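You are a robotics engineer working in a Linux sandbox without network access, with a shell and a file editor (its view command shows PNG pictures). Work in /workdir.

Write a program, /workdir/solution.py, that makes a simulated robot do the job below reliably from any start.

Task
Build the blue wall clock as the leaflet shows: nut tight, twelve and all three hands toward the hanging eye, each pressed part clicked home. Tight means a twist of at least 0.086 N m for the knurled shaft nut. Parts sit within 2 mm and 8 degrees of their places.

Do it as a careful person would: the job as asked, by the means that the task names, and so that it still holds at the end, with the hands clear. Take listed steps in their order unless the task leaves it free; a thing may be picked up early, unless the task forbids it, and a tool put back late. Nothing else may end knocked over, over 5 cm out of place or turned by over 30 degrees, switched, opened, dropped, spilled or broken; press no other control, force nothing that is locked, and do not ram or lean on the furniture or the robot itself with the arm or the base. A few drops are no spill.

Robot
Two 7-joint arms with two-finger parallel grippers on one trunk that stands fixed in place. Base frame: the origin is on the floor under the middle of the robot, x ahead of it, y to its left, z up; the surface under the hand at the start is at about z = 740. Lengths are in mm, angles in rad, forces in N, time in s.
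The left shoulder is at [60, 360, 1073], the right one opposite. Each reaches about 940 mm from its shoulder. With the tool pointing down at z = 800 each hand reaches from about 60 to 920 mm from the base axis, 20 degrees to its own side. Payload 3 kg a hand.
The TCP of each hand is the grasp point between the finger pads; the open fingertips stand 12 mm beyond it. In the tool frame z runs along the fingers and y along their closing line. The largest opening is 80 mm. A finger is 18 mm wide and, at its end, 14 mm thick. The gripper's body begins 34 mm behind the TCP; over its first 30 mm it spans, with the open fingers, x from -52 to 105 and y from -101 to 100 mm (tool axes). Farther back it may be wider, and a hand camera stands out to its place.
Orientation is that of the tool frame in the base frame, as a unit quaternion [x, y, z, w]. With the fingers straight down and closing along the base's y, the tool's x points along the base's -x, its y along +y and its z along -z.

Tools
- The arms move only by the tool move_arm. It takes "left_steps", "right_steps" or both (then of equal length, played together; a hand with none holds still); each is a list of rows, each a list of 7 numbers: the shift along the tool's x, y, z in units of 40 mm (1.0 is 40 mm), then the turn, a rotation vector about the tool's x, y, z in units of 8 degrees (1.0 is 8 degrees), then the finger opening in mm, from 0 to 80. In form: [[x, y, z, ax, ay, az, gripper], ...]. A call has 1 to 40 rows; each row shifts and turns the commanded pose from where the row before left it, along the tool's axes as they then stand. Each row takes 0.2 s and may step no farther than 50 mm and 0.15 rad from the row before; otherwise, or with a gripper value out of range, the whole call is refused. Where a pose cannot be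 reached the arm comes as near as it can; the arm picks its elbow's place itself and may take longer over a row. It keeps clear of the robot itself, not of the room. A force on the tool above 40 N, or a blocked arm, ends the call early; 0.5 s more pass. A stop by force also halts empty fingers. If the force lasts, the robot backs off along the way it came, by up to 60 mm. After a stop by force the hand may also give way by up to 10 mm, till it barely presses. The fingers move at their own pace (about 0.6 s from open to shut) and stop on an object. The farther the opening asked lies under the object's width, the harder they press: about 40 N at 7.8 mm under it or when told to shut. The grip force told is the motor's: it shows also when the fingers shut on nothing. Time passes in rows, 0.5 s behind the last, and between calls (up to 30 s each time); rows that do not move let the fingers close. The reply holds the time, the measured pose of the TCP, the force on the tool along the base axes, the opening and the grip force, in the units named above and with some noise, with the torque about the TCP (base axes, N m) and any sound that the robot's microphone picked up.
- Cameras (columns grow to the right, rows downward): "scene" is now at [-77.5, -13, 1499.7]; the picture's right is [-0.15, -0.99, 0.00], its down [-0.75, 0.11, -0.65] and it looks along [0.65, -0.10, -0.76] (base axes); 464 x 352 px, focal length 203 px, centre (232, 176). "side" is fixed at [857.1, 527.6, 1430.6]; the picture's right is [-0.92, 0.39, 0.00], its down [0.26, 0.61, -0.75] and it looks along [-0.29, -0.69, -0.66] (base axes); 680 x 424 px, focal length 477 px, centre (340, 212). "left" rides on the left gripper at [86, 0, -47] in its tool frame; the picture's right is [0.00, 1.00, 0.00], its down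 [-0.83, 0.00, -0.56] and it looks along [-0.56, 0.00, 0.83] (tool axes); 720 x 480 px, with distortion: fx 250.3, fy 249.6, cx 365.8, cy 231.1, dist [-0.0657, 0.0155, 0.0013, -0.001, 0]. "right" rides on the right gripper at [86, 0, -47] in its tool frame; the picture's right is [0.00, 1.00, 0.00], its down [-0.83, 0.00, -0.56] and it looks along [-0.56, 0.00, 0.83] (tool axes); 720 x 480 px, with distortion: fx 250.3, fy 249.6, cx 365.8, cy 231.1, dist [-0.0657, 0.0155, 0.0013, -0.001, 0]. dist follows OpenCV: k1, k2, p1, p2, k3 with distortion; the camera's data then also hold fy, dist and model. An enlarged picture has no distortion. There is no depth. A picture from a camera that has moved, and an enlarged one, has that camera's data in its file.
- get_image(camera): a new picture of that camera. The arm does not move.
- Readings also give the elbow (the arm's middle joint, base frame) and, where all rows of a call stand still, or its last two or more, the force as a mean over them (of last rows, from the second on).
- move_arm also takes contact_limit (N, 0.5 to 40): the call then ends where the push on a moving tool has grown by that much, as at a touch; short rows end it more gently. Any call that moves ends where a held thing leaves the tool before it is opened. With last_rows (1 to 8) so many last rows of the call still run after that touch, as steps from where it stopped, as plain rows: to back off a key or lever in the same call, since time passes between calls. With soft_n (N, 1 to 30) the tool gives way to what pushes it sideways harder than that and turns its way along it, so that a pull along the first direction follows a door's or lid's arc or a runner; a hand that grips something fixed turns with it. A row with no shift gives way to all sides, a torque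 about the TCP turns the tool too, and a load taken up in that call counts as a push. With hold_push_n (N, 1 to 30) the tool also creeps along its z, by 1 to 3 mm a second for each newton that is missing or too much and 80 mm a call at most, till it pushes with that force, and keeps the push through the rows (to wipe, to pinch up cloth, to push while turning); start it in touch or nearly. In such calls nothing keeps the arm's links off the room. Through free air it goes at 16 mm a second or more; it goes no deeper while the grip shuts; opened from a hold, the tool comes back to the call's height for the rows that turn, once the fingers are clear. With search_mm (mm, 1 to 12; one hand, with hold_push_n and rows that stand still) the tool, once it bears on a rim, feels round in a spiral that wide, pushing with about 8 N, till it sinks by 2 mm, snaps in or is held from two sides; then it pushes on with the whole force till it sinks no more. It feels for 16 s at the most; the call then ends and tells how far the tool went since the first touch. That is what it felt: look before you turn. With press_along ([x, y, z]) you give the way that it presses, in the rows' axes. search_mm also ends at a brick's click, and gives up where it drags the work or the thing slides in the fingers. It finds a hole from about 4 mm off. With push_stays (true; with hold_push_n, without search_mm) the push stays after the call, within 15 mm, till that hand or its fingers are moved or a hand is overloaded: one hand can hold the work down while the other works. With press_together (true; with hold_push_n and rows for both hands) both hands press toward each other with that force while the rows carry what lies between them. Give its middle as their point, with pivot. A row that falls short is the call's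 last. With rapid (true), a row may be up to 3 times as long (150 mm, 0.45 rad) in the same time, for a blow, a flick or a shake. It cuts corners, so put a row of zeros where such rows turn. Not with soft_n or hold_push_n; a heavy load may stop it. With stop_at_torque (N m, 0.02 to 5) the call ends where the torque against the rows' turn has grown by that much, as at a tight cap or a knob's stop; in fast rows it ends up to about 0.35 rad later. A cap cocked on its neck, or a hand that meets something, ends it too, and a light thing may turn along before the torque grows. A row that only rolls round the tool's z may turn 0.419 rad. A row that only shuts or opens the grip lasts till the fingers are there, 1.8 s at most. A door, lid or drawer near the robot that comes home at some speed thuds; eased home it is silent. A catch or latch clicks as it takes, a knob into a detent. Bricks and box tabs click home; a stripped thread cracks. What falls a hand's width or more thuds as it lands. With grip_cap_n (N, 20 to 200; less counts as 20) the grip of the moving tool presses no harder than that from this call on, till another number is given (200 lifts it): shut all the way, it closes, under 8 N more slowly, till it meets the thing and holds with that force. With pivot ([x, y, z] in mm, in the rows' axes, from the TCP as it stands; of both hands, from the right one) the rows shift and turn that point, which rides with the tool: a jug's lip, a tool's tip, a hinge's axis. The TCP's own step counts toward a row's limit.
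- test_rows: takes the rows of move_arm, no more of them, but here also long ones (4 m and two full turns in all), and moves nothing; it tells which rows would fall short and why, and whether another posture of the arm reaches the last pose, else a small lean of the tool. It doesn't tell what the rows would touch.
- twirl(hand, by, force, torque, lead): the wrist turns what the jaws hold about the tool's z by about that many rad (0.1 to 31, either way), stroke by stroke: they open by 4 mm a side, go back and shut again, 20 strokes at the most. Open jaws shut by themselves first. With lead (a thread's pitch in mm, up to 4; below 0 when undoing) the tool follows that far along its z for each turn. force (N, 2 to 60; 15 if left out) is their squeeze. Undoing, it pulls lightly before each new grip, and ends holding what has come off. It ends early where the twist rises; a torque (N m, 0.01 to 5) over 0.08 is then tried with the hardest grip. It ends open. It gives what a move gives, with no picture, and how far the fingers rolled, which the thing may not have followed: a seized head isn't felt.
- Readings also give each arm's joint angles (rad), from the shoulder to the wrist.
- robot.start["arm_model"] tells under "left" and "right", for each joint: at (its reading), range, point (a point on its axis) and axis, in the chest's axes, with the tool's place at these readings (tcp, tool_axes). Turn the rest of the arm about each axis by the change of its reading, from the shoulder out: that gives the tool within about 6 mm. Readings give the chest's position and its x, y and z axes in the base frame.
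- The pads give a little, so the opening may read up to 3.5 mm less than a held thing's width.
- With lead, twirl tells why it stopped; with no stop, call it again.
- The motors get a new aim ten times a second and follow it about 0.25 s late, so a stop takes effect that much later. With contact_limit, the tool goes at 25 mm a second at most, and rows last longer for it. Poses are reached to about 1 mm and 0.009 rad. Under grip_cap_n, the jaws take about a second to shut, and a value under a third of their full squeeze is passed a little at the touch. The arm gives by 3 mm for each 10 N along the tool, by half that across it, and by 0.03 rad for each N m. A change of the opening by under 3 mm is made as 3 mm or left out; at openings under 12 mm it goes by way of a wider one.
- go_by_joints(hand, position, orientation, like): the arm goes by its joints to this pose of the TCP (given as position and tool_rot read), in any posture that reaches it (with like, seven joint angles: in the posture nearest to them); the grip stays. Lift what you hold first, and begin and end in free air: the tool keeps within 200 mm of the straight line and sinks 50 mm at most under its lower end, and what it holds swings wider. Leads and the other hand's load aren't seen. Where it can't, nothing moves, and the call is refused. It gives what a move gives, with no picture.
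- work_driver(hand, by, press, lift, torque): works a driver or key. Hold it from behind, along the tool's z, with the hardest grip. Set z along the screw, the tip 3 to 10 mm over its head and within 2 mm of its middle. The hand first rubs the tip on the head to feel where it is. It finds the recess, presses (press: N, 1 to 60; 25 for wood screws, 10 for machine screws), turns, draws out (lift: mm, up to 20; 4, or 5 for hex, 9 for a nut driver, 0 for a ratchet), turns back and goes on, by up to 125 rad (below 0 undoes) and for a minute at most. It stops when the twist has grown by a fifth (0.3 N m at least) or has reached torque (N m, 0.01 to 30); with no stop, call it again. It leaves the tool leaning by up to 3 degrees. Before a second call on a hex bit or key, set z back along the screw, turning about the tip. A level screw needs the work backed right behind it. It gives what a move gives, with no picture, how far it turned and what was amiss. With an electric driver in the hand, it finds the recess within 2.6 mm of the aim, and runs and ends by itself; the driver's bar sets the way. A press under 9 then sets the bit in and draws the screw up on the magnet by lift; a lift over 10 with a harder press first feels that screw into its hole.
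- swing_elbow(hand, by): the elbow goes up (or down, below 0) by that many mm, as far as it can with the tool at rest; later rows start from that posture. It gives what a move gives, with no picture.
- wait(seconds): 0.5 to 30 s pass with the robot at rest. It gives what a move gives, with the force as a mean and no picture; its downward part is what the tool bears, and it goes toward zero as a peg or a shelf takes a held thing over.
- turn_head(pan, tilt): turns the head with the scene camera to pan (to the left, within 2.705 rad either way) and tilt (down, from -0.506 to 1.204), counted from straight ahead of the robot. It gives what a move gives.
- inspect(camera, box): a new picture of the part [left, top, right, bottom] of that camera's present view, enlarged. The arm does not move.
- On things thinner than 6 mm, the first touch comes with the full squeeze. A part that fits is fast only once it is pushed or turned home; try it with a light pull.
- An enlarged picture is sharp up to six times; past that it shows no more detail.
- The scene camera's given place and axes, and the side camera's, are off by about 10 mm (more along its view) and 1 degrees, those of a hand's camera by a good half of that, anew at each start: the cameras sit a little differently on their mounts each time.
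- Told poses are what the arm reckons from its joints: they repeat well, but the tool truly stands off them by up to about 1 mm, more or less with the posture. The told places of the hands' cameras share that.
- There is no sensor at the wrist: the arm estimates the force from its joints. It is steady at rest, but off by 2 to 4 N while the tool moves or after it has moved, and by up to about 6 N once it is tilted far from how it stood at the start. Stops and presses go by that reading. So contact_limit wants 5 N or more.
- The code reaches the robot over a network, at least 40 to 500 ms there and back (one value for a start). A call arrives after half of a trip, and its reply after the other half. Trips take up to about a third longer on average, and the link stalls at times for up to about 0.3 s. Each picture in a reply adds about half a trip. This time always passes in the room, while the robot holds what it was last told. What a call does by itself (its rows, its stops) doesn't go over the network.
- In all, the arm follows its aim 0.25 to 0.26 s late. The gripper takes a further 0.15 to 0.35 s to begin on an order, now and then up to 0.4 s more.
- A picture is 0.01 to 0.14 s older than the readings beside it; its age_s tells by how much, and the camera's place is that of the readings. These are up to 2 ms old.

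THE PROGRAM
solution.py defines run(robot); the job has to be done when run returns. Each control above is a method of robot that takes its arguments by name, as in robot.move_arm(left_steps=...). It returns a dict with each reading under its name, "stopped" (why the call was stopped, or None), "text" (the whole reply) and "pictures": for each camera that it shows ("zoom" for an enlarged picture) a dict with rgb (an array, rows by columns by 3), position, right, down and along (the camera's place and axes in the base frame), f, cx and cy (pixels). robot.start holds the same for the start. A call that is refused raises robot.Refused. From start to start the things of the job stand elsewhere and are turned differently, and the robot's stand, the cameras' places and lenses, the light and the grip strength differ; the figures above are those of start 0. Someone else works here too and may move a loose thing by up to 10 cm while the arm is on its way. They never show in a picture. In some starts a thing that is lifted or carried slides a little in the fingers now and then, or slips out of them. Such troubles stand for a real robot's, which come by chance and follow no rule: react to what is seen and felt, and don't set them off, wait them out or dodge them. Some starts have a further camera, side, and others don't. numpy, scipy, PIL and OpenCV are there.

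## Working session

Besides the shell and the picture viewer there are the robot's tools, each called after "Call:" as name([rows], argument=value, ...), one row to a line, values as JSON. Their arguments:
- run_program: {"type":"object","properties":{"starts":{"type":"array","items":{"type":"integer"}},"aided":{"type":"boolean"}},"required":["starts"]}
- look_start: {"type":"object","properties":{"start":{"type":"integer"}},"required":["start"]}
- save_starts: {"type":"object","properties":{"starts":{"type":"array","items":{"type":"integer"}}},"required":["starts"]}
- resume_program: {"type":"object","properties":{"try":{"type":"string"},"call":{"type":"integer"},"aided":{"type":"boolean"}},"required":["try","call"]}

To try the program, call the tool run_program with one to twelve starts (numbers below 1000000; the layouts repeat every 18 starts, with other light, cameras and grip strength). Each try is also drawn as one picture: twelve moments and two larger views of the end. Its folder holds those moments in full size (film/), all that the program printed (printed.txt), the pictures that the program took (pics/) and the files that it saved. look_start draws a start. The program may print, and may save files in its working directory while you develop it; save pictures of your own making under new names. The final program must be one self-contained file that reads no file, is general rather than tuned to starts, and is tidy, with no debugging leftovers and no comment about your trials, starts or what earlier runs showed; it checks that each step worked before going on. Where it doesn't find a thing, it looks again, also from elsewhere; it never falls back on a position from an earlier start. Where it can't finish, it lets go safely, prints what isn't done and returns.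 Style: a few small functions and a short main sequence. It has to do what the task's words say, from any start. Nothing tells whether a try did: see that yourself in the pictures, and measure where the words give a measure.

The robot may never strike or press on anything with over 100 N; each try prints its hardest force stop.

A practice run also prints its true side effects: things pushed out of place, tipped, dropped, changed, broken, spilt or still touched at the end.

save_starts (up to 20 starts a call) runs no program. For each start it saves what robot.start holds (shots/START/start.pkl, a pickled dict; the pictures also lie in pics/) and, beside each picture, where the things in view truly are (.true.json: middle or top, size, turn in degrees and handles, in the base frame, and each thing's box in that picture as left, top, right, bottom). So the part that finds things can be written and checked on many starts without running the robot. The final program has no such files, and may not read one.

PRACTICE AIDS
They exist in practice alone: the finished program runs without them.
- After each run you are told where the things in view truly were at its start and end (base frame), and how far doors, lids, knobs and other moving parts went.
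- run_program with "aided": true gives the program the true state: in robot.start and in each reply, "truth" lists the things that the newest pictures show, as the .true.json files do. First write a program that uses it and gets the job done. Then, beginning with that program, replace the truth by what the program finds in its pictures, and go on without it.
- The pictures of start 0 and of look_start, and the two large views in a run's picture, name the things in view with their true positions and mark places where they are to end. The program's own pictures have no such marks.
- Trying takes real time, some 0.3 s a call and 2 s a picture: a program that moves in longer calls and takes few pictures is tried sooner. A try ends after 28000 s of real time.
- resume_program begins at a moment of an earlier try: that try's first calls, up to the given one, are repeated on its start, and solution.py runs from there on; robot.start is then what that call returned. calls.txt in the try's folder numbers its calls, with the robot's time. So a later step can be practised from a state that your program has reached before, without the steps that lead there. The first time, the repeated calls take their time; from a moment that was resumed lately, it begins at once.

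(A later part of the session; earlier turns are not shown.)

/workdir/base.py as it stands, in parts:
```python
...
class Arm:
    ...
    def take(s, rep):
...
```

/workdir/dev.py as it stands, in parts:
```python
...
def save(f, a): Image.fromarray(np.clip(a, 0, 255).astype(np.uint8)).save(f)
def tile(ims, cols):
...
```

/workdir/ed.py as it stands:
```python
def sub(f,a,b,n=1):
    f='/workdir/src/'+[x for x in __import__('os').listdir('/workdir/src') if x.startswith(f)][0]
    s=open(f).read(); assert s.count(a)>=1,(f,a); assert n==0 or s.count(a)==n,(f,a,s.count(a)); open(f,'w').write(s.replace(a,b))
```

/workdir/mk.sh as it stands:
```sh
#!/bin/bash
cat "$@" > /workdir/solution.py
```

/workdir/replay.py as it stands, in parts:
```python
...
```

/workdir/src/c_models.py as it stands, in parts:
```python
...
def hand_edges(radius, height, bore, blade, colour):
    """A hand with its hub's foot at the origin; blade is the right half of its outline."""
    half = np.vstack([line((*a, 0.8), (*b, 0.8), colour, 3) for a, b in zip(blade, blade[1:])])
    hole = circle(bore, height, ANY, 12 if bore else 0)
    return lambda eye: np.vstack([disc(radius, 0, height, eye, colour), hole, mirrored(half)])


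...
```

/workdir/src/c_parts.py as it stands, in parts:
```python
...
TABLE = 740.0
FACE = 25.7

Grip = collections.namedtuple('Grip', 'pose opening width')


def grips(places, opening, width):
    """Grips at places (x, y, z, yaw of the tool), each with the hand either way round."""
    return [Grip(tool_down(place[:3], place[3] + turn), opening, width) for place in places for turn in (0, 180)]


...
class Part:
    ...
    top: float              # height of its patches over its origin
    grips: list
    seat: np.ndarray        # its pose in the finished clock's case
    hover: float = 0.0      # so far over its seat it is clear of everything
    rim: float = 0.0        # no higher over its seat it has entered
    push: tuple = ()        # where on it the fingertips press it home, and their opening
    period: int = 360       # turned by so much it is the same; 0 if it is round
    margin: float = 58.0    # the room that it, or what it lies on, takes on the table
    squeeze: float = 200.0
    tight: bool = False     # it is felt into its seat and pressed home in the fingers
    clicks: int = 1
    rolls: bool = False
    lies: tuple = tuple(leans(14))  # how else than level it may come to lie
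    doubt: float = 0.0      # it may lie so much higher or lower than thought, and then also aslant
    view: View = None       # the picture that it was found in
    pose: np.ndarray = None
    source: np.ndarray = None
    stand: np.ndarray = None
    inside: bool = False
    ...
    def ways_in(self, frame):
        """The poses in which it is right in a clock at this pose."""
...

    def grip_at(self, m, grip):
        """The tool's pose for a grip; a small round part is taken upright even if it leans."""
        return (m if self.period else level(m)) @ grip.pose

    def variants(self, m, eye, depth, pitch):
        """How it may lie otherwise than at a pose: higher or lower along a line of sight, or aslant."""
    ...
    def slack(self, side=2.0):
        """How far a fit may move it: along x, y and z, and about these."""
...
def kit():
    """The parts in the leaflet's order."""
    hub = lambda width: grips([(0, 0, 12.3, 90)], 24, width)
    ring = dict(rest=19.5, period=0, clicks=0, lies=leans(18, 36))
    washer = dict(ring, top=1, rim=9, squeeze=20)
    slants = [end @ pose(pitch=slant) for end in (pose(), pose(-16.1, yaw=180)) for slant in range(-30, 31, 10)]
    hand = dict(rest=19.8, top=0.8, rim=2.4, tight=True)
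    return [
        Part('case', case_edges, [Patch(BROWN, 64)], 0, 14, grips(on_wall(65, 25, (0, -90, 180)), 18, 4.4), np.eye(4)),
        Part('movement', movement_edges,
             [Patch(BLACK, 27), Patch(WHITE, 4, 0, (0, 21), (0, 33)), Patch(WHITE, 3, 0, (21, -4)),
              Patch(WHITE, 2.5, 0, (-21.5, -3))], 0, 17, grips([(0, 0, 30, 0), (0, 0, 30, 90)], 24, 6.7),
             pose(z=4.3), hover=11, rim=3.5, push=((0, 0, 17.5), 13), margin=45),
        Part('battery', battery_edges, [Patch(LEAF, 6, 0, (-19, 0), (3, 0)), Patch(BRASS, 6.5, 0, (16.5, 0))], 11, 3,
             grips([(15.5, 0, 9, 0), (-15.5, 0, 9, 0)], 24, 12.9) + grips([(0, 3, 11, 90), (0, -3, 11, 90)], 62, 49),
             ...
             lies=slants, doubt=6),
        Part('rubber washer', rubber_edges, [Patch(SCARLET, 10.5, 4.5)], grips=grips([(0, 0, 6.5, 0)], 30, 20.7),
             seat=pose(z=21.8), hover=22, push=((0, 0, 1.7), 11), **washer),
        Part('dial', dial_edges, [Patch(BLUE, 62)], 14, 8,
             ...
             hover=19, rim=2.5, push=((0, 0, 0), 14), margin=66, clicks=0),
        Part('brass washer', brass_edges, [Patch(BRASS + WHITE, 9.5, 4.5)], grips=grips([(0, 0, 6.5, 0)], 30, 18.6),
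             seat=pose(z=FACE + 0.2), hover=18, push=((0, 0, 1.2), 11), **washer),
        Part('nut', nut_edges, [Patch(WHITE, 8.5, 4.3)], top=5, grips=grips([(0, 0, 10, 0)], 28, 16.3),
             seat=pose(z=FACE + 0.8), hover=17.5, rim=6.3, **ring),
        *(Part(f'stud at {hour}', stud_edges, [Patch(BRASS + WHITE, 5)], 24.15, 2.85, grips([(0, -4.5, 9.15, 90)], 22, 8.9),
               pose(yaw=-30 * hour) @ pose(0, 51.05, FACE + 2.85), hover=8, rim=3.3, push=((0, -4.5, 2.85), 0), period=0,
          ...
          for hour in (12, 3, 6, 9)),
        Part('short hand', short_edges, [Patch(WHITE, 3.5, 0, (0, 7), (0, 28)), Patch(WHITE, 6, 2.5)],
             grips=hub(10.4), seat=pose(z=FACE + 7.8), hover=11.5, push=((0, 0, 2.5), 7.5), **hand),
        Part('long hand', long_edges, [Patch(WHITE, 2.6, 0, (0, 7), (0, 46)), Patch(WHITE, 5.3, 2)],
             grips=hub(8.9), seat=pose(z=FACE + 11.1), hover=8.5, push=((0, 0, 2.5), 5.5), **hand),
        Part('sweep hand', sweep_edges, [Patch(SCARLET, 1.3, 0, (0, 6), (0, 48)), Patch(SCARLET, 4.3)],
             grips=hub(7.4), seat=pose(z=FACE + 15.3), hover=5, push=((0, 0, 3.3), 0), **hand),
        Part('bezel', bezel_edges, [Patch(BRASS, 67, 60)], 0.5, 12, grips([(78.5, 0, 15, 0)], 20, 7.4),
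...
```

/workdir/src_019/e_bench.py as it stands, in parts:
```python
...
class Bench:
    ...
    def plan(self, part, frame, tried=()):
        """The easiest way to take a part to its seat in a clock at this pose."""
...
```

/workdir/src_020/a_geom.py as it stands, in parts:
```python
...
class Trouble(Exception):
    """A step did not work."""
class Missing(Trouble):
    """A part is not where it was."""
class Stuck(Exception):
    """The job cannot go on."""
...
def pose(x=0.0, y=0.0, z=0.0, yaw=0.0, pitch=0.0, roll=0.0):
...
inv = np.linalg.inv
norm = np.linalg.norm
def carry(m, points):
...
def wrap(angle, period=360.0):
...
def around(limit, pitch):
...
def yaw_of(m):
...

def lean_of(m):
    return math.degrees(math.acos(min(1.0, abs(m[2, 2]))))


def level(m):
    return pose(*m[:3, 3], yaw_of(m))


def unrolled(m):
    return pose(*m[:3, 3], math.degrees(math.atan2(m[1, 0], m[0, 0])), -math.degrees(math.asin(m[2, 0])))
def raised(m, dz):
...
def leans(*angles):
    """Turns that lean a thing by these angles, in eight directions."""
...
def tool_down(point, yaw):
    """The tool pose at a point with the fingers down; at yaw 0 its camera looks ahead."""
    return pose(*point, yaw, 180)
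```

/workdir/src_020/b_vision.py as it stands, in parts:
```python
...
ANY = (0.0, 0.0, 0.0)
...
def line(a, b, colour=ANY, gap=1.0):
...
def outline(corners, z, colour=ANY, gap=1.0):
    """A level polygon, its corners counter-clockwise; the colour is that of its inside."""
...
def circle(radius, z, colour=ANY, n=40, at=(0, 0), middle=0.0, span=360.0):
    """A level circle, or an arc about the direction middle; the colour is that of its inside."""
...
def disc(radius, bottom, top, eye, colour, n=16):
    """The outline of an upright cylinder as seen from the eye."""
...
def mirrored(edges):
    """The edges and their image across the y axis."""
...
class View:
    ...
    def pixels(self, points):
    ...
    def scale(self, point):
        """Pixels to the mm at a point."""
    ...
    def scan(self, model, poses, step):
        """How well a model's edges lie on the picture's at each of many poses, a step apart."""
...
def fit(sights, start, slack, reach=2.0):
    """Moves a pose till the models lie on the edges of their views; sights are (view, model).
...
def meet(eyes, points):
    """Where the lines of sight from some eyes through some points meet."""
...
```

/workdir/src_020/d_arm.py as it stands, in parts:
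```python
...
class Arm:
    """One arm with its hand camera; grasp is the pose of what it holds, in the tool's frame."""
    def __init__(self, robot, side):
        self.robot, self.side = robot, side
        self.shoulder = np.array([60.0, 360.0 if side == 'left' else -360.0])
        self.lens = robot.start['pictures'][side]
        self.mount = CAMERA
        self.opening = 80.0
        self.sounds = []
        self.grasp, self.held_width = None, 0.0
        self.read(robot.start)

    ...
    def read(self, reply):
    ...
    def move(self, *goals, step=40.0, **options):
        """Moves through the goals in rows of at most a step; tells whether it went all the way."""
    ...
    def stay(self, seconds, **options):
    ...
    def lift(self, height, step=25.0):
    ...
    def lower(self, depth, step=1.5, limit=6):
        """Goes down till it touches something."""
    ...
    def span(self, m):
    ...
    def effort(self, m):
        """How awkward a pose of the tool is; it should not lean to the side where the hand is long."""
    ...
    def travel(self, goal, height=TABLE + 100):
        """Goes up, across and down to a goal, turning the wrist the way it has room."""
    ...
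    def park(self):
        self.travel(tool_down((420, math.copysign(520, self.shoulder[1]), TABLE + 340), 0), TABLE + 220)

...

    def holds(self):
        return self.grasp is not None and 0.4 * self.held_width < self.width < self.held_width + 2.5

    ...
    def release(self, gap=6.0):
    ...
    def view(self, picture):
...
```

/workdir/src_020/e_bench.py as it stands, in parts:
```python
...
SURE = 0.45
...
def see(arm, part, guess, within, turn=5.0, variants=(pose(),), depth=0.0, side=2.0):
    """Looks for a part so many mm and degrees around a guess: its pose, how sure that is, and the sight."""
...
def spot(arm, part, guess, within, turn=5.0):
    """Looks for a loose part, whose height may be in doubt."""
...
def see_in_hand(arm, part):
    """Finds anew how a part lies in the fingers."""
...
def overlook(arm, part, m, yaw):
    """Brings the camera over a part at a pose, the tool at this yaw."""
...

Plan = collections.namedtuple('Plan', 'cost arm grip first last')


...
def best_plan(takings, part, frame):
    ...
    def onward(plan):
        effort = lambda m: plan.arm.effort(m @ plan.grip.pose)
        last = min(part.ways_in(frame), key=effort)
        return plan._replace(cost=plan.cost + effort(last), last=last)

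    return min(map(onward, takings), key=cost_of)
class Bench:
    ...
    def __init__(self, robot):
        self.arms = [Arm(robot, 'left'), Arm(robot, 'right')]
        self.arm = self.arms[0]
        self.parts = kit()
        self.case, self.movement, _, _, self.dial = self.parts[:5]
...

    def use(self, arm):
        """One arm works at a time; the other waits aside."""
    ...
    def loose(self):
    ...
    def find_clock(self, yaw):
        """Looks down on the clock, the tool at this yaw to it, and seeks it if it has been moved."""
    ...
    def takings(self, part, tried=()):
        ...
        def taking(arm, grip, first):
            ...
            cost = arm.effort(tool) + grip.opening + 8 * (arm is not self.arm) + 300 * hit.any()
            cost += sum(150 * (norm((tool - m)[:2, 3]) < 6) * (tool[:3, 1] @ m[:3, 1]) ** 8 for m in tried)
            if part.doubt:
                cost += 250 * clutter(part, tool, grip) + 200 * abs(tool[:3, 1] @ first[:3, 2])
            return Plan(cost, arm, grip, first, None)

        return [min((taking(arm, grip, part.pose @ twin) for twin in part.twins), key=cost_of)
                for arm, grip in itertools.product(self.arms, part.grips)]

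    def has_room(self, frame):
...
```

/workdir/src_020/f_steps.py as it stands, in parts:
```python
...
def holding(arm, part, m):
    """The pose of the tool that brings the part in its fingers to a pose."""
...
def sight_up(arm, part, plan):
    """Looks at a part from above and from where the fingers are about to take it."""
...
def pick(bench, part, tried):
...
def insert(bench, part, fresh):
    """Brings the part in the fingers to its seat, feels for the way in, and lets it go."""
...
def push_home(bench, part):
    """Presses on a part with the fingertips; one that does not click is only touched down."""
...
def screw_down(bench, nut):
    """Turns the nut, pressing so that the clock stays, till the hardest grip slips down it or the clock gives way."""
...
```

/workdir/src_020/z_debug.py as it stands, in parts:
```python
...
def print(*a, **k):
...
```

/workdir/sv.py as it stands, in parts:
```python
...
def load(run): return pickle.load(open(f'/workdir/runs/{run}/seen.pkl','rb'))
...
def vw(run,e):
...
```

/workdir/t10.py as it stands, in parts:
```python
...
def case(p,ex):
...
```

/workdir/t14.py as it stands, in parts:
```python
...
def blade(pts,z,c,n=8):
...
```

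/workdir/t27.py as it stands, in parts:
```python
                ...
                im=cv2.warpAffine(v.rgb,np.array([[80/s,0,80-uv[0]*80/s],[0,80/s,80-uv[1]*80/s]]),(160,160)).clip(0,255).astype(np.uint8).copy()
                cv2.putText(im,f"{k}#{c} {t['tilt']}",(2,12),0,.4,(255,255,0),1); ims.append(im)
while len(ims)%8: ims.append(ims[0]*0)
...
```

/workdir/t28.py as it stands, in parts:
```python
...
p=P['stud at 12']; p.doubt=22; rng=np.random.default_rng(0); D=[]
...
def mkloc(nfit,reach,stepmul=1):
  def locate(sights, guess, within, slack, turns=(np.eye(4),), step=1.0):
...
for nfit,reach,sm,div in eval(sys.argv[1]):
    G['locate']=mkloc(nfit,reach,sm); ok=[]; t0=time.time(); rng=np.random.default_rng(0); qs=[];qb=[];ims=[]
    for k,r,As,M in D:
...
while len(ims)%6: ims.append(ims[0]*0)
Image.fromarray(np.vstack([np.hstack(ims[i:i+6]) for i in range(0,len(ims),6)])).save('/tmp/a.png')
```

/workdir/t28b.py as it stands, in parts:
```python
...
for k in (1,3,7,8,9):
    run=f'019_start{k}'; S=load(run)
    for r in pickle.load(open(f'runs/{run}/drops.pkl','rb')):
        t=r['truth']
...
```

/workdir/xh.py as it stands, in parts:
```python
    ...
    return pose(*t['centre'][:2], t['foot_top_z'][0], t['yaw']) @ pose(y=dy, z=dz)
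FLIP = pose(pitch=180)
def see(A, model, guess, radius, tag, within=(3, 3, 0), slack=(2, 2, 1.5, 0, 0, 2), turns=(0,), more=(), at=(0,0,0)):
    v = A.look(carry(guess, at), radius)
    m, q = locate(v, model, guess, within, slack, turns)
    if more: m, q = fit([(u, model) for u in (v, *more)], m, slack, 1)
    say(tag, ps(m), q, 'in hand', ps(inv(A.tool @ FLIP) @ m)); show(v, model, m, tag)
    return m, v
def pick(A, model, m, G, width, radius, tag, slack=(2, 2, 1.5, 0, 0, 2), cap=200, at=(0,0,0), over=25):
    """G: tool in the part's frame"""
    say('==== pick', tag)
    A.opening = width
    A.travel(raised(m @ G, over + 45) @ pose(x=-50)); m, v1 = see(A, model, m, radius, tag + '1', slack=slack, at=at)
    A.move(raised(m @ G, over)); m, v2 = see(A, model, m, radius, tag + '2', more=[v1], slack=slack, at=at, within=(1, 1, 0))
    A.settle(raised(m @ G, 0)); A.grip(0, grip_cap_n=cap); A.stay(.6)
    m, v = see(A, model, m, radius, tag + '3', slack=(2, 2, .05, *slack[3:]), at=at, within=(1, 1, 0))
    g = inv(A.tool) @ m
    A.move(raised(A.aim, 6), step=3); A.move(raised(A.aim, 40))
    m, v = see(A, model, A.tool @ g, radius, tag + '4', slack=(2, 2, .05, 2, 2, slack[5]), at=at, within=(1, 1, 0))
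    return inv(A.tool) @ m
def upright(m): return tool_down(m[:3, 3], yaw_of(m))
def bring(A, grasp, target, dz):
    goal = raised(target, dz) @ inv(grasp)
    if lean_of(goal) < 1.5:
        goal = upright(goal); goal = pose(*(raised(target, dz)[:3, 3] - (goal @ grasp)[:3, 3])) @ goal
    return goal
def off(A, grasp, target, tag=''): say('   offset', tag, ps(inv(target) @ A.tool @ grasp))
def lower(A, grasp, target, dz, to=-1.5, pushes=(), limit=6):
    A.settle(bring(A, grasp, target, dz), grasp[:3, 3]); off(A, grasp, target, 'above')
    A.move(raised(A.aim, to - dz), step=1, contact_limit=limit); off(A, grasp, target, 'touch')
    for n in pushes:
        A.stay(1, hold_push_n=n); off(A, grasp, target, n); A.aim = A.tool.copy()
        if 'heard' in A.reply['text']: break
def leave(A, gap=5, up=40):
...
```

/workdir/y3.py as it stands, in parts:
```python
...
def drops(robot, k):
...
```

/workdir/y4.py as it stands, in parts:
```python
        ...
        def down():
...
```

```bash
cd /workdir && sed -n '1,/^def mkloc/p' t28.py | sed '$d' > t30.py && cat >> t30.py <<'E'
for k,r,As,M in D:
    if (k,r['calls'][2]) in ((1,215),(9,318),(3,303)):
      for a in As[1:]:
        M1=fit([(a.v,p.edges)],M,p.slack(),1)[0]; lie=max([pose()]+list(p.lies),key=lambda l:l[:3,2]@M1[:3,2])
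        for step in (1,.7,.4):
            sh=np.array(list(itertools.product(around(4,.25),around(4,.25),[0]))); ps=np.repeat([pose(*M1[:3,3])@lie],len(sh),0); ps[:,:3,3]+=sh
            sc=a.v.scan(p.edges,ps,step)
            print(k,r['calls'][2],step,'ang %.0f'%math.degrees(math.acos(min(1,lie[:3,2]@M1[:3,2]))),'at true %.2f'%sc[len(sc)//2],'best %.2f'%sc.max(),sh[sc.argmax()],'fit from lie %.2f'%fit([(a.v,p.edges)],ps[len(sc)//2],p.slack(),1.5*step)[1],'px/mm %.0f'%a.v.scale(M1[:3,3]))
E
timeout 300 python3 -u t30.py
```

```text
1 215 1 ang 10 at true 0.50 best 0.52 [0.75 1.   0.  ] fit from lie 0.89 px/mm 15
1 215 0.7 ang 10 at true 0.43 best 0.47 [0.5 1.  0. ] fit from lie 0.92 px/mm 15
1 215 0.4 ang 10 at true 0.32 best 0.38 [0.5 1.  0. ] fit from lie 0.34 px/mm 15
1 215 1 ang 9 at true 0.51 best 0.52 [0.5 0.  0. ] fit from lie 0.81 px/mm 15
1 215 0.7 ang 9 at true 0.46 best 0.46 [0.   0.25 0.  ] fit from lie 0.79 px/mm 15
1 215 0.4 ang 9 at true 0.35 best 0.35 [0.75 1.5  0.  ] fit from lie 0.43 px/mm 15
3 303 1 ang 7 at true 0.58 best 0.60 [-0.25  0.25  0.  ] fit from lie 0.92 px/mm 15
3 303 0.7 ang 7 at true 0.51 best 0.52 [-0.25  0.25  0.  ] fit from lie 0.92 px/mm 15
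3 303 0.4 ang 7 at true 0.40 best 0.41 [-0.25  0.    0.  ] fit from lie 0.91 px/mm 15
3 303 1 ang 7 at true 0.61 best 0.63 [-0.5  0.5  0. ] fit from lie 0.77 px/mm 15
3 303 0.7 ang 7 at true 0.55 best 0.55 [-0.25  0.25  0.  ] fit from lie 0.80 px/mm 15
3 303 0.4 ang 7 at true 0.43 best 0.43 [0. 0. 0.] fit from lie 0.43 px/mm 15
9 318 1 ang 0 at true 0.64 best 0.64 [0. 0. 0.] fit from lie 0.98 px/mm 15
9 318 0.7 ang 0 at true 0.63 best 0.63 [0. 0. 0.] fit from lie 0.98 px/mm 15
9 318 0.4 ang 0 at true 0.62 best 0.62 [0. 0. 0.] fit from lie 0.97 px/mm 15
9 318 1 ang 0 at true 0.64 best 0.65 [0.25 0.   0.  ] fit from lie 0.95 px/mm 15
9 318 0.7 ang 0 at true 0.65 best 0.65 [0. 0. 0.] fit from lie 0.95 px/mm 15
9 318 0.4 ang 0 at true 0.63 best 0.63 [0. 0. 0.] fit from lie 0.95 px/mm 15
```

```bash
cd /workdir && python3 - <<'E'
from ed import sub
sub('b_v','''def locate(sights, guess, within, slack, turns=(np.eye(4),), step=1.0):
    """Searches so many mm along x, y and z around a guess, with these turns, and fits the best."""
    shifts = np.array(list(itertools.product(*(around(limit, step) for limit in within))))
    poses = np.repeat([guess @ turn for turn in turns], len(shifts), 0)
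    poses[:, :3, 3] += np.tile(shifts, (len(turns), 1))
    tried = []
    for m in poses[np.argsort(-sum(view.scan(model, poses, step) for view, model in sights))[:200]]:
        if all(norm(m[:3, 3] - t[:3, 3]) > 2.1 * step or norm(m[:3, :3] - t[:3, :3]) > 0.3 for t in tried):
            tried.append(m)
    return max((fit(sights, m, slack, 1.5 * step) for m in tried[:4]), key=lambda found: found[1])
''','''def locate(sights, guess, within, slack, turns=(np.eye(4),), step=1.0, patience=0):
    """Searches so many mm along x, y and z around a guess, with these turns, and fits the best.

    As long as no fit is good, up to patience more turns are fitted.
    """
    shifts = np.array(list(itertools.product(*(around(limit, step) for limit in within))))
    poses = np.repeat([guess @ turn for turn in turns], len(shifts), 0)
    poses[:, :3, 3] += np.tile(shifts, (len(turns), 1))
    scores = sum(view.scan(model, poses, step) for view, model in sights)
    tried = []
    for m in poses[np.argsort(-scores)[:200]]:
        if all(norm(m[:3, 3] - t[:3, 3]) > 2.1 * step or norm(m[:3, :3] - t[:3, :3]) > 0.3 for t in tried):
            tried.append(m)
    found = [fit(sights, m, slack, 1.5 * step) for m in tried[:4]]
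    each = scores.reshape(len(turns), -1).argmax(1) + np.arange(0, len(poses), len(shifts))
    for m in poses[each[np.argsort(-scores[each])[:patience]]]:
        if max(agree for _, agree in found) < 0.75:
            found.append(fit(sights, m, slack, 1.5 * step))
    return max(found, key=lambda pair: pair[1])
''')
sub('e_','''part.slack(side), turns, step)''','''part.slack(side), turns, step, part.patience())''')
sub('c_p','''    def slack(self, side=2.0):''','''    def patience(self):
        return 3 * len(self.lies) if self.doubt > 10 else 0

    def slack(self, side=2.0):''')
E
./mk.sh src/[a-f]_*.py
python3 - <<'E'
s=open('/workdir/t28.py').read()
s=s.replace("G['locate']=mkloc(nfit,reach,sm); ","")
open('/workdir/t28c.py','w').write(s)
E
(timeout 500 python3 -u t28c.py "((16,1.5,1,1),)" > /tmp/o1 & timeout 500 python3 -u t28c.py "((16,1.5,1,2),)" > /tmp/o2; wait); cat /tmp/o1 /tmp/o2
```

```text
1 215 0 0.55 true fit 0.87
1 278 0 0.61 true fit 0.70
9 277 2 0.52 true fit 0.84
16 1.5 1 1 51 54 good [0.48 0.75 0.87] bad [0.55, 0.61, 0.52] 0.8s
1 278 0 0.61 true fit 0.70
16 1.5 1 2 53 54 good [0.48 0.77 0.87] bad [0.61] 1.2s
```

```bash
cd /workdir && python3 - <<'E'
from ed import sub
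sub('e_','''    pitch = (eye[2] - guess[2, 3]) * (2.0 if part.size > 25 else 1.0) / part.size
''','''    pitch = min(12, (eye[2] - guess[2, 3]) * (2.0 if part.size > 25 else 1.0) / part.size)
''')
E
./mk.sh src/[a-f]_*.py; cat > t31.py <<'E'
from sv import *
import pickle
ims=[]
for k in (1,3,7,8,9):
    run=f'019_start{k}'; S=load(run)
    for r in pickle.load(open(f'runs/{run}/drops.pkl','rb')):
        t=r['truth']
        if 'hand' in r['name'] and t['centre'][2]<755:
            for c in r['calls'][3:5]:
                e=[e for e in S if e['call']==c][-1]; v=vw(run,e)
                dy={'long hand':-23.5,'sweep hand':-19,'short hand':-15}[r['name']]
                ctr=np.array(t['centre'],float)
                uv=v.pixels(ctr); s=v.scale(ctr)*36
                im=cv2.warpAffine(v.rgb,np.array([[110/s,0,110-uv[0]*110/s],[0,110/s,110-uv[1]*110/s]]),(220,220)).clip(0,255).astype(np.uint8).copy()
                cv2.putText(im,f"{k}#{c} {t['tilt']}",(2,12),0,.4,(255,255,0),1); ims.append(im)
while len(ims)%6: ims.append(ims[0]*0)
Image.fromarray(np.vstack([np.hstack(ims[i:i+6]) for i in range(0,len(ims),6)])).save('/tmp/a.png')
E
python3 t31.py
```

```text
(no output)
```

View /tmp/a.png

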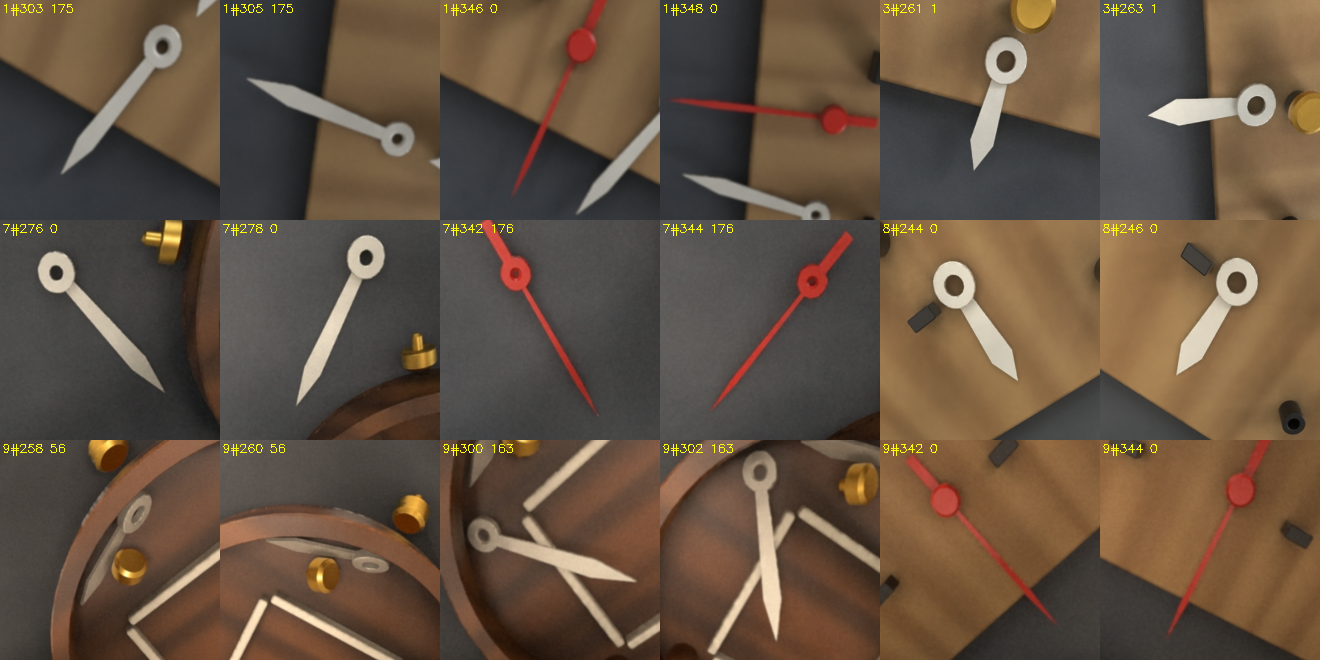

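```bash
cd /workdir && python3 - <<'E'
from ed import sub
# ---- geometry
sub('a_','''def lean_of(m):
    return math.degrees(math.acos(min(1.0, abs(m[2, 2]))))
''','''def lean_of(m):
    """How far a part leans from upright."""
    return math.degrees(math.acos(np.clip(m[2, 2], -1, 1)))


def slant_of(tool):
    """How far the fingers are from pointing down."""
    return 180 - lean_of(tool)
''')
sub('a_','''    return pose(*point, yaw, 180)
''','''    return pose(*point, yaw, 180)


def upright(tool, point):
    """The tool turned about a point till its fingers point down."""
    turned = tool_down((0, 0, 0), yaw_of(tool))
    return pose(*point - carry(turned, carry(inv(tool), point))) @ turned


def back(tool, distance):
    return tool @ pose(z=-distance)
''')
# ---- models
sub('c_m','''    """A hand with its hub's foot at the origin; blade is the right half of its outline."""
    half = np.vstack([line((*a, 0.8), (*b, 0.8), colour, 3) for a, b in zip(blade, blade[1:])])
    hole = circle(bore, height, ANY, 12 if bore else 0)
    return lambda eye: np.vstack([disc(radius, 0, height, eye, colour), hole, mirrored(half)])
''','''    """A hand with its origin 1.4 mm over its hub's foot; blade is the right half of its outline."""
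    def edges(eye):
        above = eye[2] > 0
        inside = np.multiply(colour, 1 if above else -1)
        far, near, face = (-1.4, height - 1.4, -0.6) if above else (height - 1.4, -1.4, -1.4)
        half = np.vstack([line((*a, face), (*b, face), inside, 3) for a, b in zip(blade, blade[1:])])
        return np.vstack([disc(radius, far, near, eye, inside), circle(bore, near, ANY, 12 if bore else 0), mirrored(half)])

    return edges
''')
# ---- parts
sub('c_p','''Grip = collections.namedtuple('Grip', 'pose opening width')


def grips(places, opening, width):
    """Grips at places (x, y, z, yaw of the tool), each with the hand either way round."""
    return [Grip(tool_down(place[:3], place[3] + turn), opening, width) for place in places for turn in (0, 180)]
''','''FLIP = pose(pitch=180)


@dataclasses.dataclass(eq=False)
class Grip:
    pose: np.ndarray        # of the tool, in the part's frame
    opening: float
    width: float
    leans: tuple = (0, 45)  # it serves for a part that leans by so much
    then: object = None     # the grip with which the other hand takes the part over
    fits: bool = True       # whether the part can be built in with it


def grips(places, opening, width, **rest):
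    """Grips at places (x, y, z, yaw of the tool), each with the hand either way round."""
    return [Grip(tool_down(place[:3], place[3] + turn), opening, width, **rest) for place in places for turn in (0, 180)]


def stud_grips():
    """A fallen stud goes from hand to hand, held by head and pin in turn."""
    by_head = grips([(0, -4.5, 9.15, 90)], 22, 8.9, leans=(0, 12))
    by_pin = [Grip(FLIP @ tool_down((0, 0, 15), 0), 14, 2.2, (150, 181), grip) for grip in by_head]
    across = [Grip(pose(pitch=-80) @ tool_down((6.5, 0, 8.5), 180), 20, 8.9, (12, 150), grip) for grip in by_pin]
    return by_head + by_pin + across


def hand_grips(hub, blade):
    """A hand that lies on its face is taken over by its blade and laid down the right way up."""
    by_hub = grips([(0, 0, 10.6, 90)], 24, hub)
    by_blade = grips([(0, 22.5, 7.6, 90)], 20, blade, fits=False)
    return by_hub + [Grip(FLIP @ first.pose, 24, hub, (135, 181), then) for first, then in zip(by_hub, by_blade)]
''')
sub('c_p','''        """The tool's pose for a grip; a small round part is taken upright even if it leans."""
        return (m if self.period else level(m)) @ grip.pose
''','''        """The tool's pose for a grip; a small round part is taken from straight above even if it leans."""
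        return m @ grip.pose if self.period else upright(m @ grip.pose, m[:3, 3])

    def fit_grips(self):
        """The grips that serve for it as it lies."""
        return [grip for grip in self.grips if grip.leans[0] <= lean_of(self.pose) < grip.leans[1]]
''')
sub('c_p','''    hub = lambda width: grips([(0, 0, 12.3, 90)], 24, width)
''','')
sub('c_p','''washer = dict(ring, top=1, rim=9, squeeze=20)''','''washer = dict(ring, top=1, squeeze=20)''')
sub('c_p','''seat=pose(z=21.8), hover=22, push''','''seat=pose(z=21.8), hover=22, rim=9, push''')
sub('c_p','''grips=grips([(0, 0, 6.5, 0)], 30, 18.6),
             seat=pose(z=FACE + 0.2), hover=18, push''','''grips=grips([(0, 0, 7.1, 0)], 30, 18.6),
             seat=pose(z=FACE + 0.2), hover=18, rim=5.9, push''')
sub('c_p','''hand = dict(rest=19.8, top=0.8, rim=2.4, tight=True)''','''hand = dict(rest=21.2, top=-0.6, rim=2.4, tight=True, lies=leans(14) + [pose(roll=-3.5) @ FLIP])
    fallen = [pose(yaw=way, pitch=lean) for lean in (49, 90, 135) for way in range(0, 360, 20)] + [FLIP]''')
sub('c_p','''24.15, 2.85, grips([(0, -4.5, 9.15, 90)], 22, 8.9),''','''24.15, 2.85, stud_grips(),''')
sub('c_p''' ,'''period=0,
               lies=[pose(yaw=way, pitch=lean) for lean in (49, 90, 135) for way in range(0, 360, 20)] + [pose(pitch=180)])''','''period=0,
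               lies=fallen)''')
sub('c_p','''grips=hub(10.4), seat=pose(z=FACE + 7.8), hover=11.5, push=((0, 0, 2.5), 7.5)''','''grips=hand_grips(10.4, 6.7), seat=pose(z=FACE + 9.2), hover=11.5, push=((0, 0, 1.1), 7.5)''')
sub('c_p','''grips=hub(8.9), seat=pose(z=FACE + 11.1), hover=8.5, push=((0, 0, 2.5), 5.5)''','''grips=hand_grips(8.9, 4.4), seat=pose(z=FACE + 12.5), hover=8.5, push=((0, 0, 1.1), 5.5)''')
sub('c_p','''grips=hub(7.4), seat=pose(z=FACE + 15.3), hover=5, push=((0, 0, 3.3), 0)''','''grips=hand_grips(7.4, 1.4), seat=pose(z=FACE + 16.7), hover=5, push=((0, 0, 1.9), 0)''')
# ---- arm
sub('d_','''        self.shoulder = np.array([60.0, 360.0 if side == 'left' else -360.0])
''','''        self.hand = 1 if side == 'left' else -1
        self.shoulder = np.array([60.0, 360.0 * self.hand])
''')
sub('d_','''self.grasp, self.held_width = None, 0.0''','''self.grasp, self.hold, self.held_width = None, None, 0.0''')
sub('d_','''tool_down((420, math.copysign(520, self.shoulder[1]), TABLE + 340), 0)''','''tool_down((420, 520 * self.hand, TABLE + 340), 0)''')
sub('d_','''    def holds(self):''','''    def take(self, part, grip):
        """Shuts the fingers on a part."""
        self.grip(0, grip_cap_n=part.squeeze)
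        self.stay(0.6)
        if not -0.8 - part.soft < self.width - grip.width * 0.93 < 0.8 + 0.14 * grip.width:
            raise Trouble('the fingers did not close on it')
        self.grasp, self.hold, self.held_width = inv(self.tool) @ part.pose, grip, self.width

    def holds(self):''')
sub('c_p','''    squeeze: float = 200.0
''','''    squeeze: float = 200.0
    soft: float = 0.0       # the fingers may squash it by so much more than usual
''')
sub('c_p','''hover=22, rim=9, push''','''hover=22, rim=9, soft=3, push''')
# ---- bench
sub('e_','''Plan = collections.namedtuple('Plan', 'cost arm grip first last')
''','''# An arm takes a part, which lies at first, with a grip; the placer's tool ends at last.
Plan = collections.namedtuple('Plan', 'cost arm grip first placer last', defaults=(None, None))
''')
sub('e_','''        effort = lambda m: plan.arm.effort(m @ plan.grip.pose)
        last = min(part.ways_in(frame), key=effort)
        return plan._replace(cost=plan.cost + effort(last), last=last)
''','''        placer, grip = plan.arm, plan.grip
        while grip.then:
            placer, grip = placer.other, grip.then
        last = min((m @ grip.pose for m in part.ways_in(frame)), key=placer.effort)
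        return plan._replace(cost=plan.cost + placer.effort(last) * grip.fits, placer=placer, last=last)
''')
sub('e_','''        self.arm = self.arms[0]
''','''        self.arms[1].other, self.arms[0].other = self.arms
        self.arm = self.arms[0]
''')
sub('d_','''        self.lens = robot''','''        self.other = None
        self.lens = robot''')
sub('e_','''            cost += sum(150''','''            cost += 20 * slant_of(first @ grip.pose) + sum(150''')
sub('e_','''            return Plan(cost, arm, grip, first, None)

        return [min((taking(arm, grip, part.pose @ twin) for twin in part.twins), key=cost_of)
                for arm, grip in itertools.product(self.arms, part.grips)]
''','''            return Plan(cost, arm, grip, first)

        if not part.fit_grips():
            raise Stuck(f'the {part.name} lies so that it cannot be taken')
        return [min((taking(arm, grip, part.pose @ twin) for twin in part.twins), key=cost_of)
                for arm, grip in itertools.product(self.arms, part.fit_grips())]
''')
E
grep -n "cost\b\|\.cost" src/f_steps.py src/e_bench.py | head -20
```

```text
src/f_steps.py:55:        return plan.cost < OUT_OF_REACH and plan.arm.span(plan.last @ plan.grip.pose) < reach
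src/e_bench.py:78:Plan = collections.namedtuple('Plan', 'cost arm grip first placer last', defaults=(None, None))
src/e_bench.py:82:    return plan.cost
src/e_bench.py:92:        return plan._replace(cost=plan.cost + placer.effort(last) * grip.fits, placer=placer, last=last)
src/e_bench.py:189:            cost = arm.effort(tool) + grip.opening + 8 * (arm is not self.arm) + 300 * hit.any()
src/e_bench.py:190:            cost += 20 * slant_of(first @ grip.pose) + sum(150 * (norm((tool - m)[:2, 3]) < 6) * (tool[:3, 1] @ m[:3, 1]) ** 8 for m in tried)
src/e_bench.py:192:                cost += 250 * clutter(part, tool, grip) + 200 * abs(tool[:3, 1] @ first[:3, 2])
src/e_bench.py:193:            return Plan(cost, arm, grip, first)
```

```bash
cd /workdir && python3 - <<'E'
from ed import sub
sub('d_','''        if not -0.8 - part.soft < self.width - grip.width * 0.93 < 0.8 + 0.14 * grip.width:
''','''        tolerance = 0.8 + 0.07 * grip.width
        if not -tolerance - part.soft < self.width - grip.width < tolerance:
''')
sub('d_','''    def settle(self,''','''    def stand_by(self):
        """The pose from which the hand meets the other."""
        return tool_down(np.add(MEETING, (0, 170 * self.hand, 0)), -90 * self.hand)

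    def settle(self,''')
sub('d_','''TIP = 12.0
''','''TIP = 12.0
MEETING = 430.0, 0.0, TABLE + 180
''')
sub('e_','''            cost += 20 * slant_of(first @ grip.pose) + sum(150''','''            cost += 20 * slant_of(first @ grip.pose)
            cost += sum(150''')
sub('f_','''    if part.size > 25 and lean_of(tool) > 1.2:
        return tool
    upright = tool_down((0, 0, 0), yaw_of(tool))
    return pose(*m[:3, 3] - carry(upright, arm.grasp[:3, 3])) @ upright
''','''    return tool if part.size > 25 and 1.2 < slant_of(tool) < 45 else upright(tool, m[:3, 3])
''')
sub('f_','''def sight_up(arm, part, plan):
    """Looks at a part from above and from where the fingers are about to take it."""
    straight = lambda m: m if lean_of(m) > 6 else level(m)
    overlook(arm, part, plan.first, yaw_of(plan.first @ plan.grip.pose))
    first, agree, above = spot(arm, part, plan.first, 8)
    if agree > SURE:
        arm.travel(raised(part.grip_at(straight(first), plan.grip), 24 + part.doubt / 4), 0)
        second, agree, beside = see(arm, part, first, 1, 0, part.variants(first, above[0].eye, 3 + part.doubt / 3, 1.5))
        if agree > SURE - 0.15:
            second[:3, 3] = meet([above[0].eye, beside[0].eye], [first[:3, 3], second[:3, 3]])
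            m = fit([above, beside], second, part.slack(), 1)[0]
            return straight(unrolled(m) if part.rolls else m)
    raise Missing('it is not where it was')


def grab(bench, part, plan):
    arm, grip = bench.use(plan.arm), plan.grip
    arm.opening = float(grip.opening)
    part.pose = sight_up(arm, part, plan)
    goal = part.grip_at(part.pose, grip)
    foot = carry(part.pose, part.outline)[:, 2].min()
    arm.settle(raised(goal, 13))
''','''def grab(bench, part, plan, deeper=0.0):
    """Takes a part in the fingers where it lies."""
    arm, grip = bench.use(plan.arm), plan.grip
    arm.opening = float(grip.opening)
    part.pose = sight_up(arm, part, plan.first, part.grip_at(plan.first, grip))
    if grip not in part.fit_grips() or abs(wrap(yaw_of(part.pose) - yaw_of(plan.first))) > 25:
        raise Trouble('it lies otherwise than thought')
    goal = raised(part.grip_at(part.pose, grip), -deeper)
    foot = carry(part.pose, part.outline)[:, 2].min()
    arm.move(raised(goal, 13))
    arm.settle(raised(goal, 13))
''')
sub('f_','''    arm.grip(0, grip_cap_n=part.squeeze)
    arm.stay(0.6)
    if abs(arm.width - grip.width) > 0.8 + 0.07 * grip.width:
        raise Trouble('the fingers did not close on it')
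    arm.grasp, arm.held_width = inv(arm.tool) @ part.pose, arm.width
''','''    arm.take(part, grip)
''')
sub('f_','''plan.arm.span(plan.last @ plan.grip.pose) < reach''','''(plan.placer.span(plan.last) < reach or not plan.grip.fits_at_last())''') if 0 else None
sub('f_','''plan.arm.span(plan.last @ plan.grip.pose) < reach''','''plan.placer.span(plan.last) < reach''')
sub('f_','''    if part.size < 60:
        bench.find_clock(yaw_of(plan.last @ plan.grip.pose) - yaw_of(bench.case.pose))
    tried.append(part.grip_at(plan.first, plan.grip))
    grab(bench, part, plan)
    tried.pop()
    part.source, part.doubt = part.pose, 0
    see_in_hand(arm, part)
    arm.lift(9, step=3)


def put_back(arm, part):
    arm.travel(raised(part.source @ inv(arm.grasp), 15))
    arm.lower(16)
    part.pose = part.source
    arm.release()
''','''    if part.size < 60 and not plan.grip.then:
        bench.find_clock(yaw_of(plan.last) - yaw_of(bench.case.pose))
    tried.append(part.grip_at(plan.first, plan.grip))
    grab(bench, part, plan, min(1.0, 0.5 * (len(tried) - 1)))
    part.source, part.doubt = part.pose, 0
    see_in_hand(arm, part)
    arm.lift(9, step=3)
    tried.pop()


def lay_down(arm, part, m):
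    """Lays the part in the fingers down at a pose."""
    arm.travel(raised(holding(arm, part, m), 20))
    arm.lower(21)
    part.pose = arm.tool @ arm.grasp
    part.doubt = 6
    arm.release()


def hand_over(bench, part):
    """Holds a part out sideways for the other hand to take."""
    giver, taker, grip = bench.arm, bench.arm.other, bench.arm.hold.then
    giver.travel(giver.stand_by())
    giver.move(tool_down(MEETING, yaw_of(giver.tool)) @ pose(pitch=-90))
    part.pose = min((giver.tool @ giver.grasp @ twin for twin in part.twins),
                    key=lambda m: (m @ grip.pose)[:3, 1] @ giver.tool[:3, 1])
    taker.opening = float(grip.opening)
    taker.travel(taker.stand_by())
    try:
        reach_for(taker, part, grip)
        giver.grasp = None
        giver.grip(giver.width + 8)
    finally:
        for arm in sorted(bench.arms, key=Arm.holds):
            if not arm.holds():
                arm.grip(arm.width + 8)
            arm.move(back(arm.tool, 60), arm.stand_by())
        bench.arm = taker if taker.holds() else giver
        bench.arm.other.park()


def reach_for(arm, part, grip):
    """Takes a part that the other hand holds out."""
    goal = lambda: part.pose @ grip.pose
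    arm.move(back(goal(), 90), back(goal(), 50) @ pose(x=-55))
    see(arm, part, part.pose, 3, 0, depth=3)
    arm.move(back(goal(), 20))
    see(arm, part, part.pose, 3, 0, depth=3)
    arm.settle(back(goal(), 9))
    arm.move(back(goal(), -2 * grip.fits), step=1.5, contact_limit=6)
    see(arm, part, part.pose, 3, 0, depth=3)
    arm.take(part, grip)
''')
sub('f_','''    if height() > part.rim and not arm.sounds:''','''    if height() > part.rim + part.soft and not arm.sounds:''')
sub('f_','''    for _ in range(12):
        axis''','''    for _ in range(14):
        axis''')
sub('f_','''        height, heading = arm.tool[2, 3], yaw_of(bench.case.pose)
        for _ in range(4):
''','''        heading = yaw_of(bench.case.pose)
        for _ in range(4):
            height = arm.tool[2, 3]
''')
sub('f_','''            nut.home = height - arm.tool[2, 3] > 1.4 or wrap(heading - yaw_of(bench.case.pose)) > 12
            if nut.home:
                return arm.release(12)
''','''            if height - arm.tool[2, 3] > 1.2 or wrap(heading - yaw_of(bench.case.pose)) > 12:
                return arm.release(12)
''')
sub('f_','''def check(bench, part):
    """Looks whether a part lies in its seat, if need be once more from above; tells how far over it."""''','''def height_in_seat(bench, part):
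    """Looks how far over its seat a part lies, if need be once more from above; infinite if it is not seen there."""''')
sub('f_','''        if agree > SURE - 0.1 and math.hypot(x, y) < 2.5 and abs(wrap(yaw_of(m) - yaw_of(seat), part.period or 1)) < 7:
            return z
    raise (Trouble if part.home else Missing)('it is not seen in its seat')
''','''        if agree > SURE - 0.1 and math.hypot(x, y) < 2.5 and abs(wrap(yaw_of(m) - yaw_of(seat), part.period or 1)) < 7:
            return z
    return math.inf


def check(bench, part):
    height = height_in_seat(bench, part)
    if height == math.inf:
        raise (Trouble if part.home else Missing)('it is not seen in its seat')
    return height
''')
sub('f_','''    proud = check(bench, part) > 1.2
    if part.name == 'nut' and not part.home:
        screw_down(bench, part)
        check(bench, part)
    elif not part.home and (part.clicks or proud):
        push_home(bench, part)
        if part.clicks and not part.home:
            raise Trouble('it has not clicked')
        check(bench, part)
''','''    if part.name == 'nut':
        check(bench, part)
        screw_down(bench, part)
        if check(bench, part) > 2.8:
            raise Trouble('it is not down yet')
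    elif part.clicks:
        check(bench, part)
        if not part.home:
            push_home(bench, part)
            if not part.home:
                raise Trouble('it has not clicked')
            check(bench, part)
    elif height_in_seat(bench, part) > 1.2:
        push_home(bench, part)
        if check(bench, part) > 4:
            raise Missing('it hangs on the shaft')
''')
sub('f_','''            put_back(arm, part)
        return''','''            lay_down(arm, part, part.source)
        return''')
sub('f_','''            fresh = not part.inside and not bench.arm.holds()
            if fresh:
                pick(bench, part, tried)
            if not part.inside:
                insert(bench, part, fresh)
''','''            while not part.inside:
                advance(bench, part, tried)
''')
sub('f_','''def build_in(bench, part):''','''def advance(bench, part, tried):
    """Brings a part into its place, or a stage nearer to it."""
    fresh = not bench.arm.holds()
    if fresh:
        pick(bench, part, tried)
    if bench.arm.hold.then:
        hand_over(bench, part)
    elif bench.arm.hold.fits:
        insert(bench, part, fresh)
    else:
        lay_down(bench.arm, part, bench.free_place(part))


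def build_in(bench, part):''')
sub('f_','''            put_back(bench.arm, bench.loose()[0])''','''            lay_down(bench.arm, bench.loose()[0], bench.loose()[0].source)''')
sub('e_','''def seek(arm,''','''def sight_up(arm, part, guess, tool):
    """Finds a part exactly, looking from above and then from just over a pose of the tool."""
    straight = lambda m: m if lean_of(m) > 6 else level(m)
    overlook(arm, part, guess, yaw_of(tool))
    first, agree, above = spot(arm, part, guess, 8)
    if agree > SURE:
        turn = wrap(yaw_of(first) - yaw_of(guess)) * bool(part.period)
        near = pose(*first[:3, 3], np.clip(turn, -25, 25)) @ pose(*-guess[:3, 3]) @ tool
        arm.travel(raised(near, 24 + part.doubt / 4), 0)
        second, agree, beside = see(arm, part, first, 1, 0, part.variants(first, above[0].eye, 3 + part.doubt / 3, 1.5))
        if agree > SURE - 0.15:
            second[:3, 3] = meet([above[0].eye, beside[0].eye], [first[:3, 3], second[:3, 3]])
            m = fit([above, beside], second, part.slack(), 1)[0]
            return straight(unrolled(m) if part.rolls else m)
    raise Missing('it is not where it was')


def seek(arm,''')
E
sed -n '/def find_again/,/def see_clock/p' src/e_bench.py
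```

```text
    def find_again(self, part):
        """Seeks a part that has been moved or has fallen, be it into the clock."""
        alike = [other for other in self.others(part) if other.size < 60 and other is not self.movement
                 and (not other.inside or other.edges is part.edges or other.tight)]
        taken = [carry(self.case.pose, (0, EYE, 0))[:2], *(other.pose[:2, 3] for other in alike)]
        part.doubt = 22
        part.pose = seek(self.arm, part, np.r_[part.pose[:2, 3], TABLE + 20],
                         lambda point: norm(np.subtract(taken, point), axis=1).min() > 6)

    def see_clock(self, within, turn=5.0, turned=0.0, earlier=None):
```

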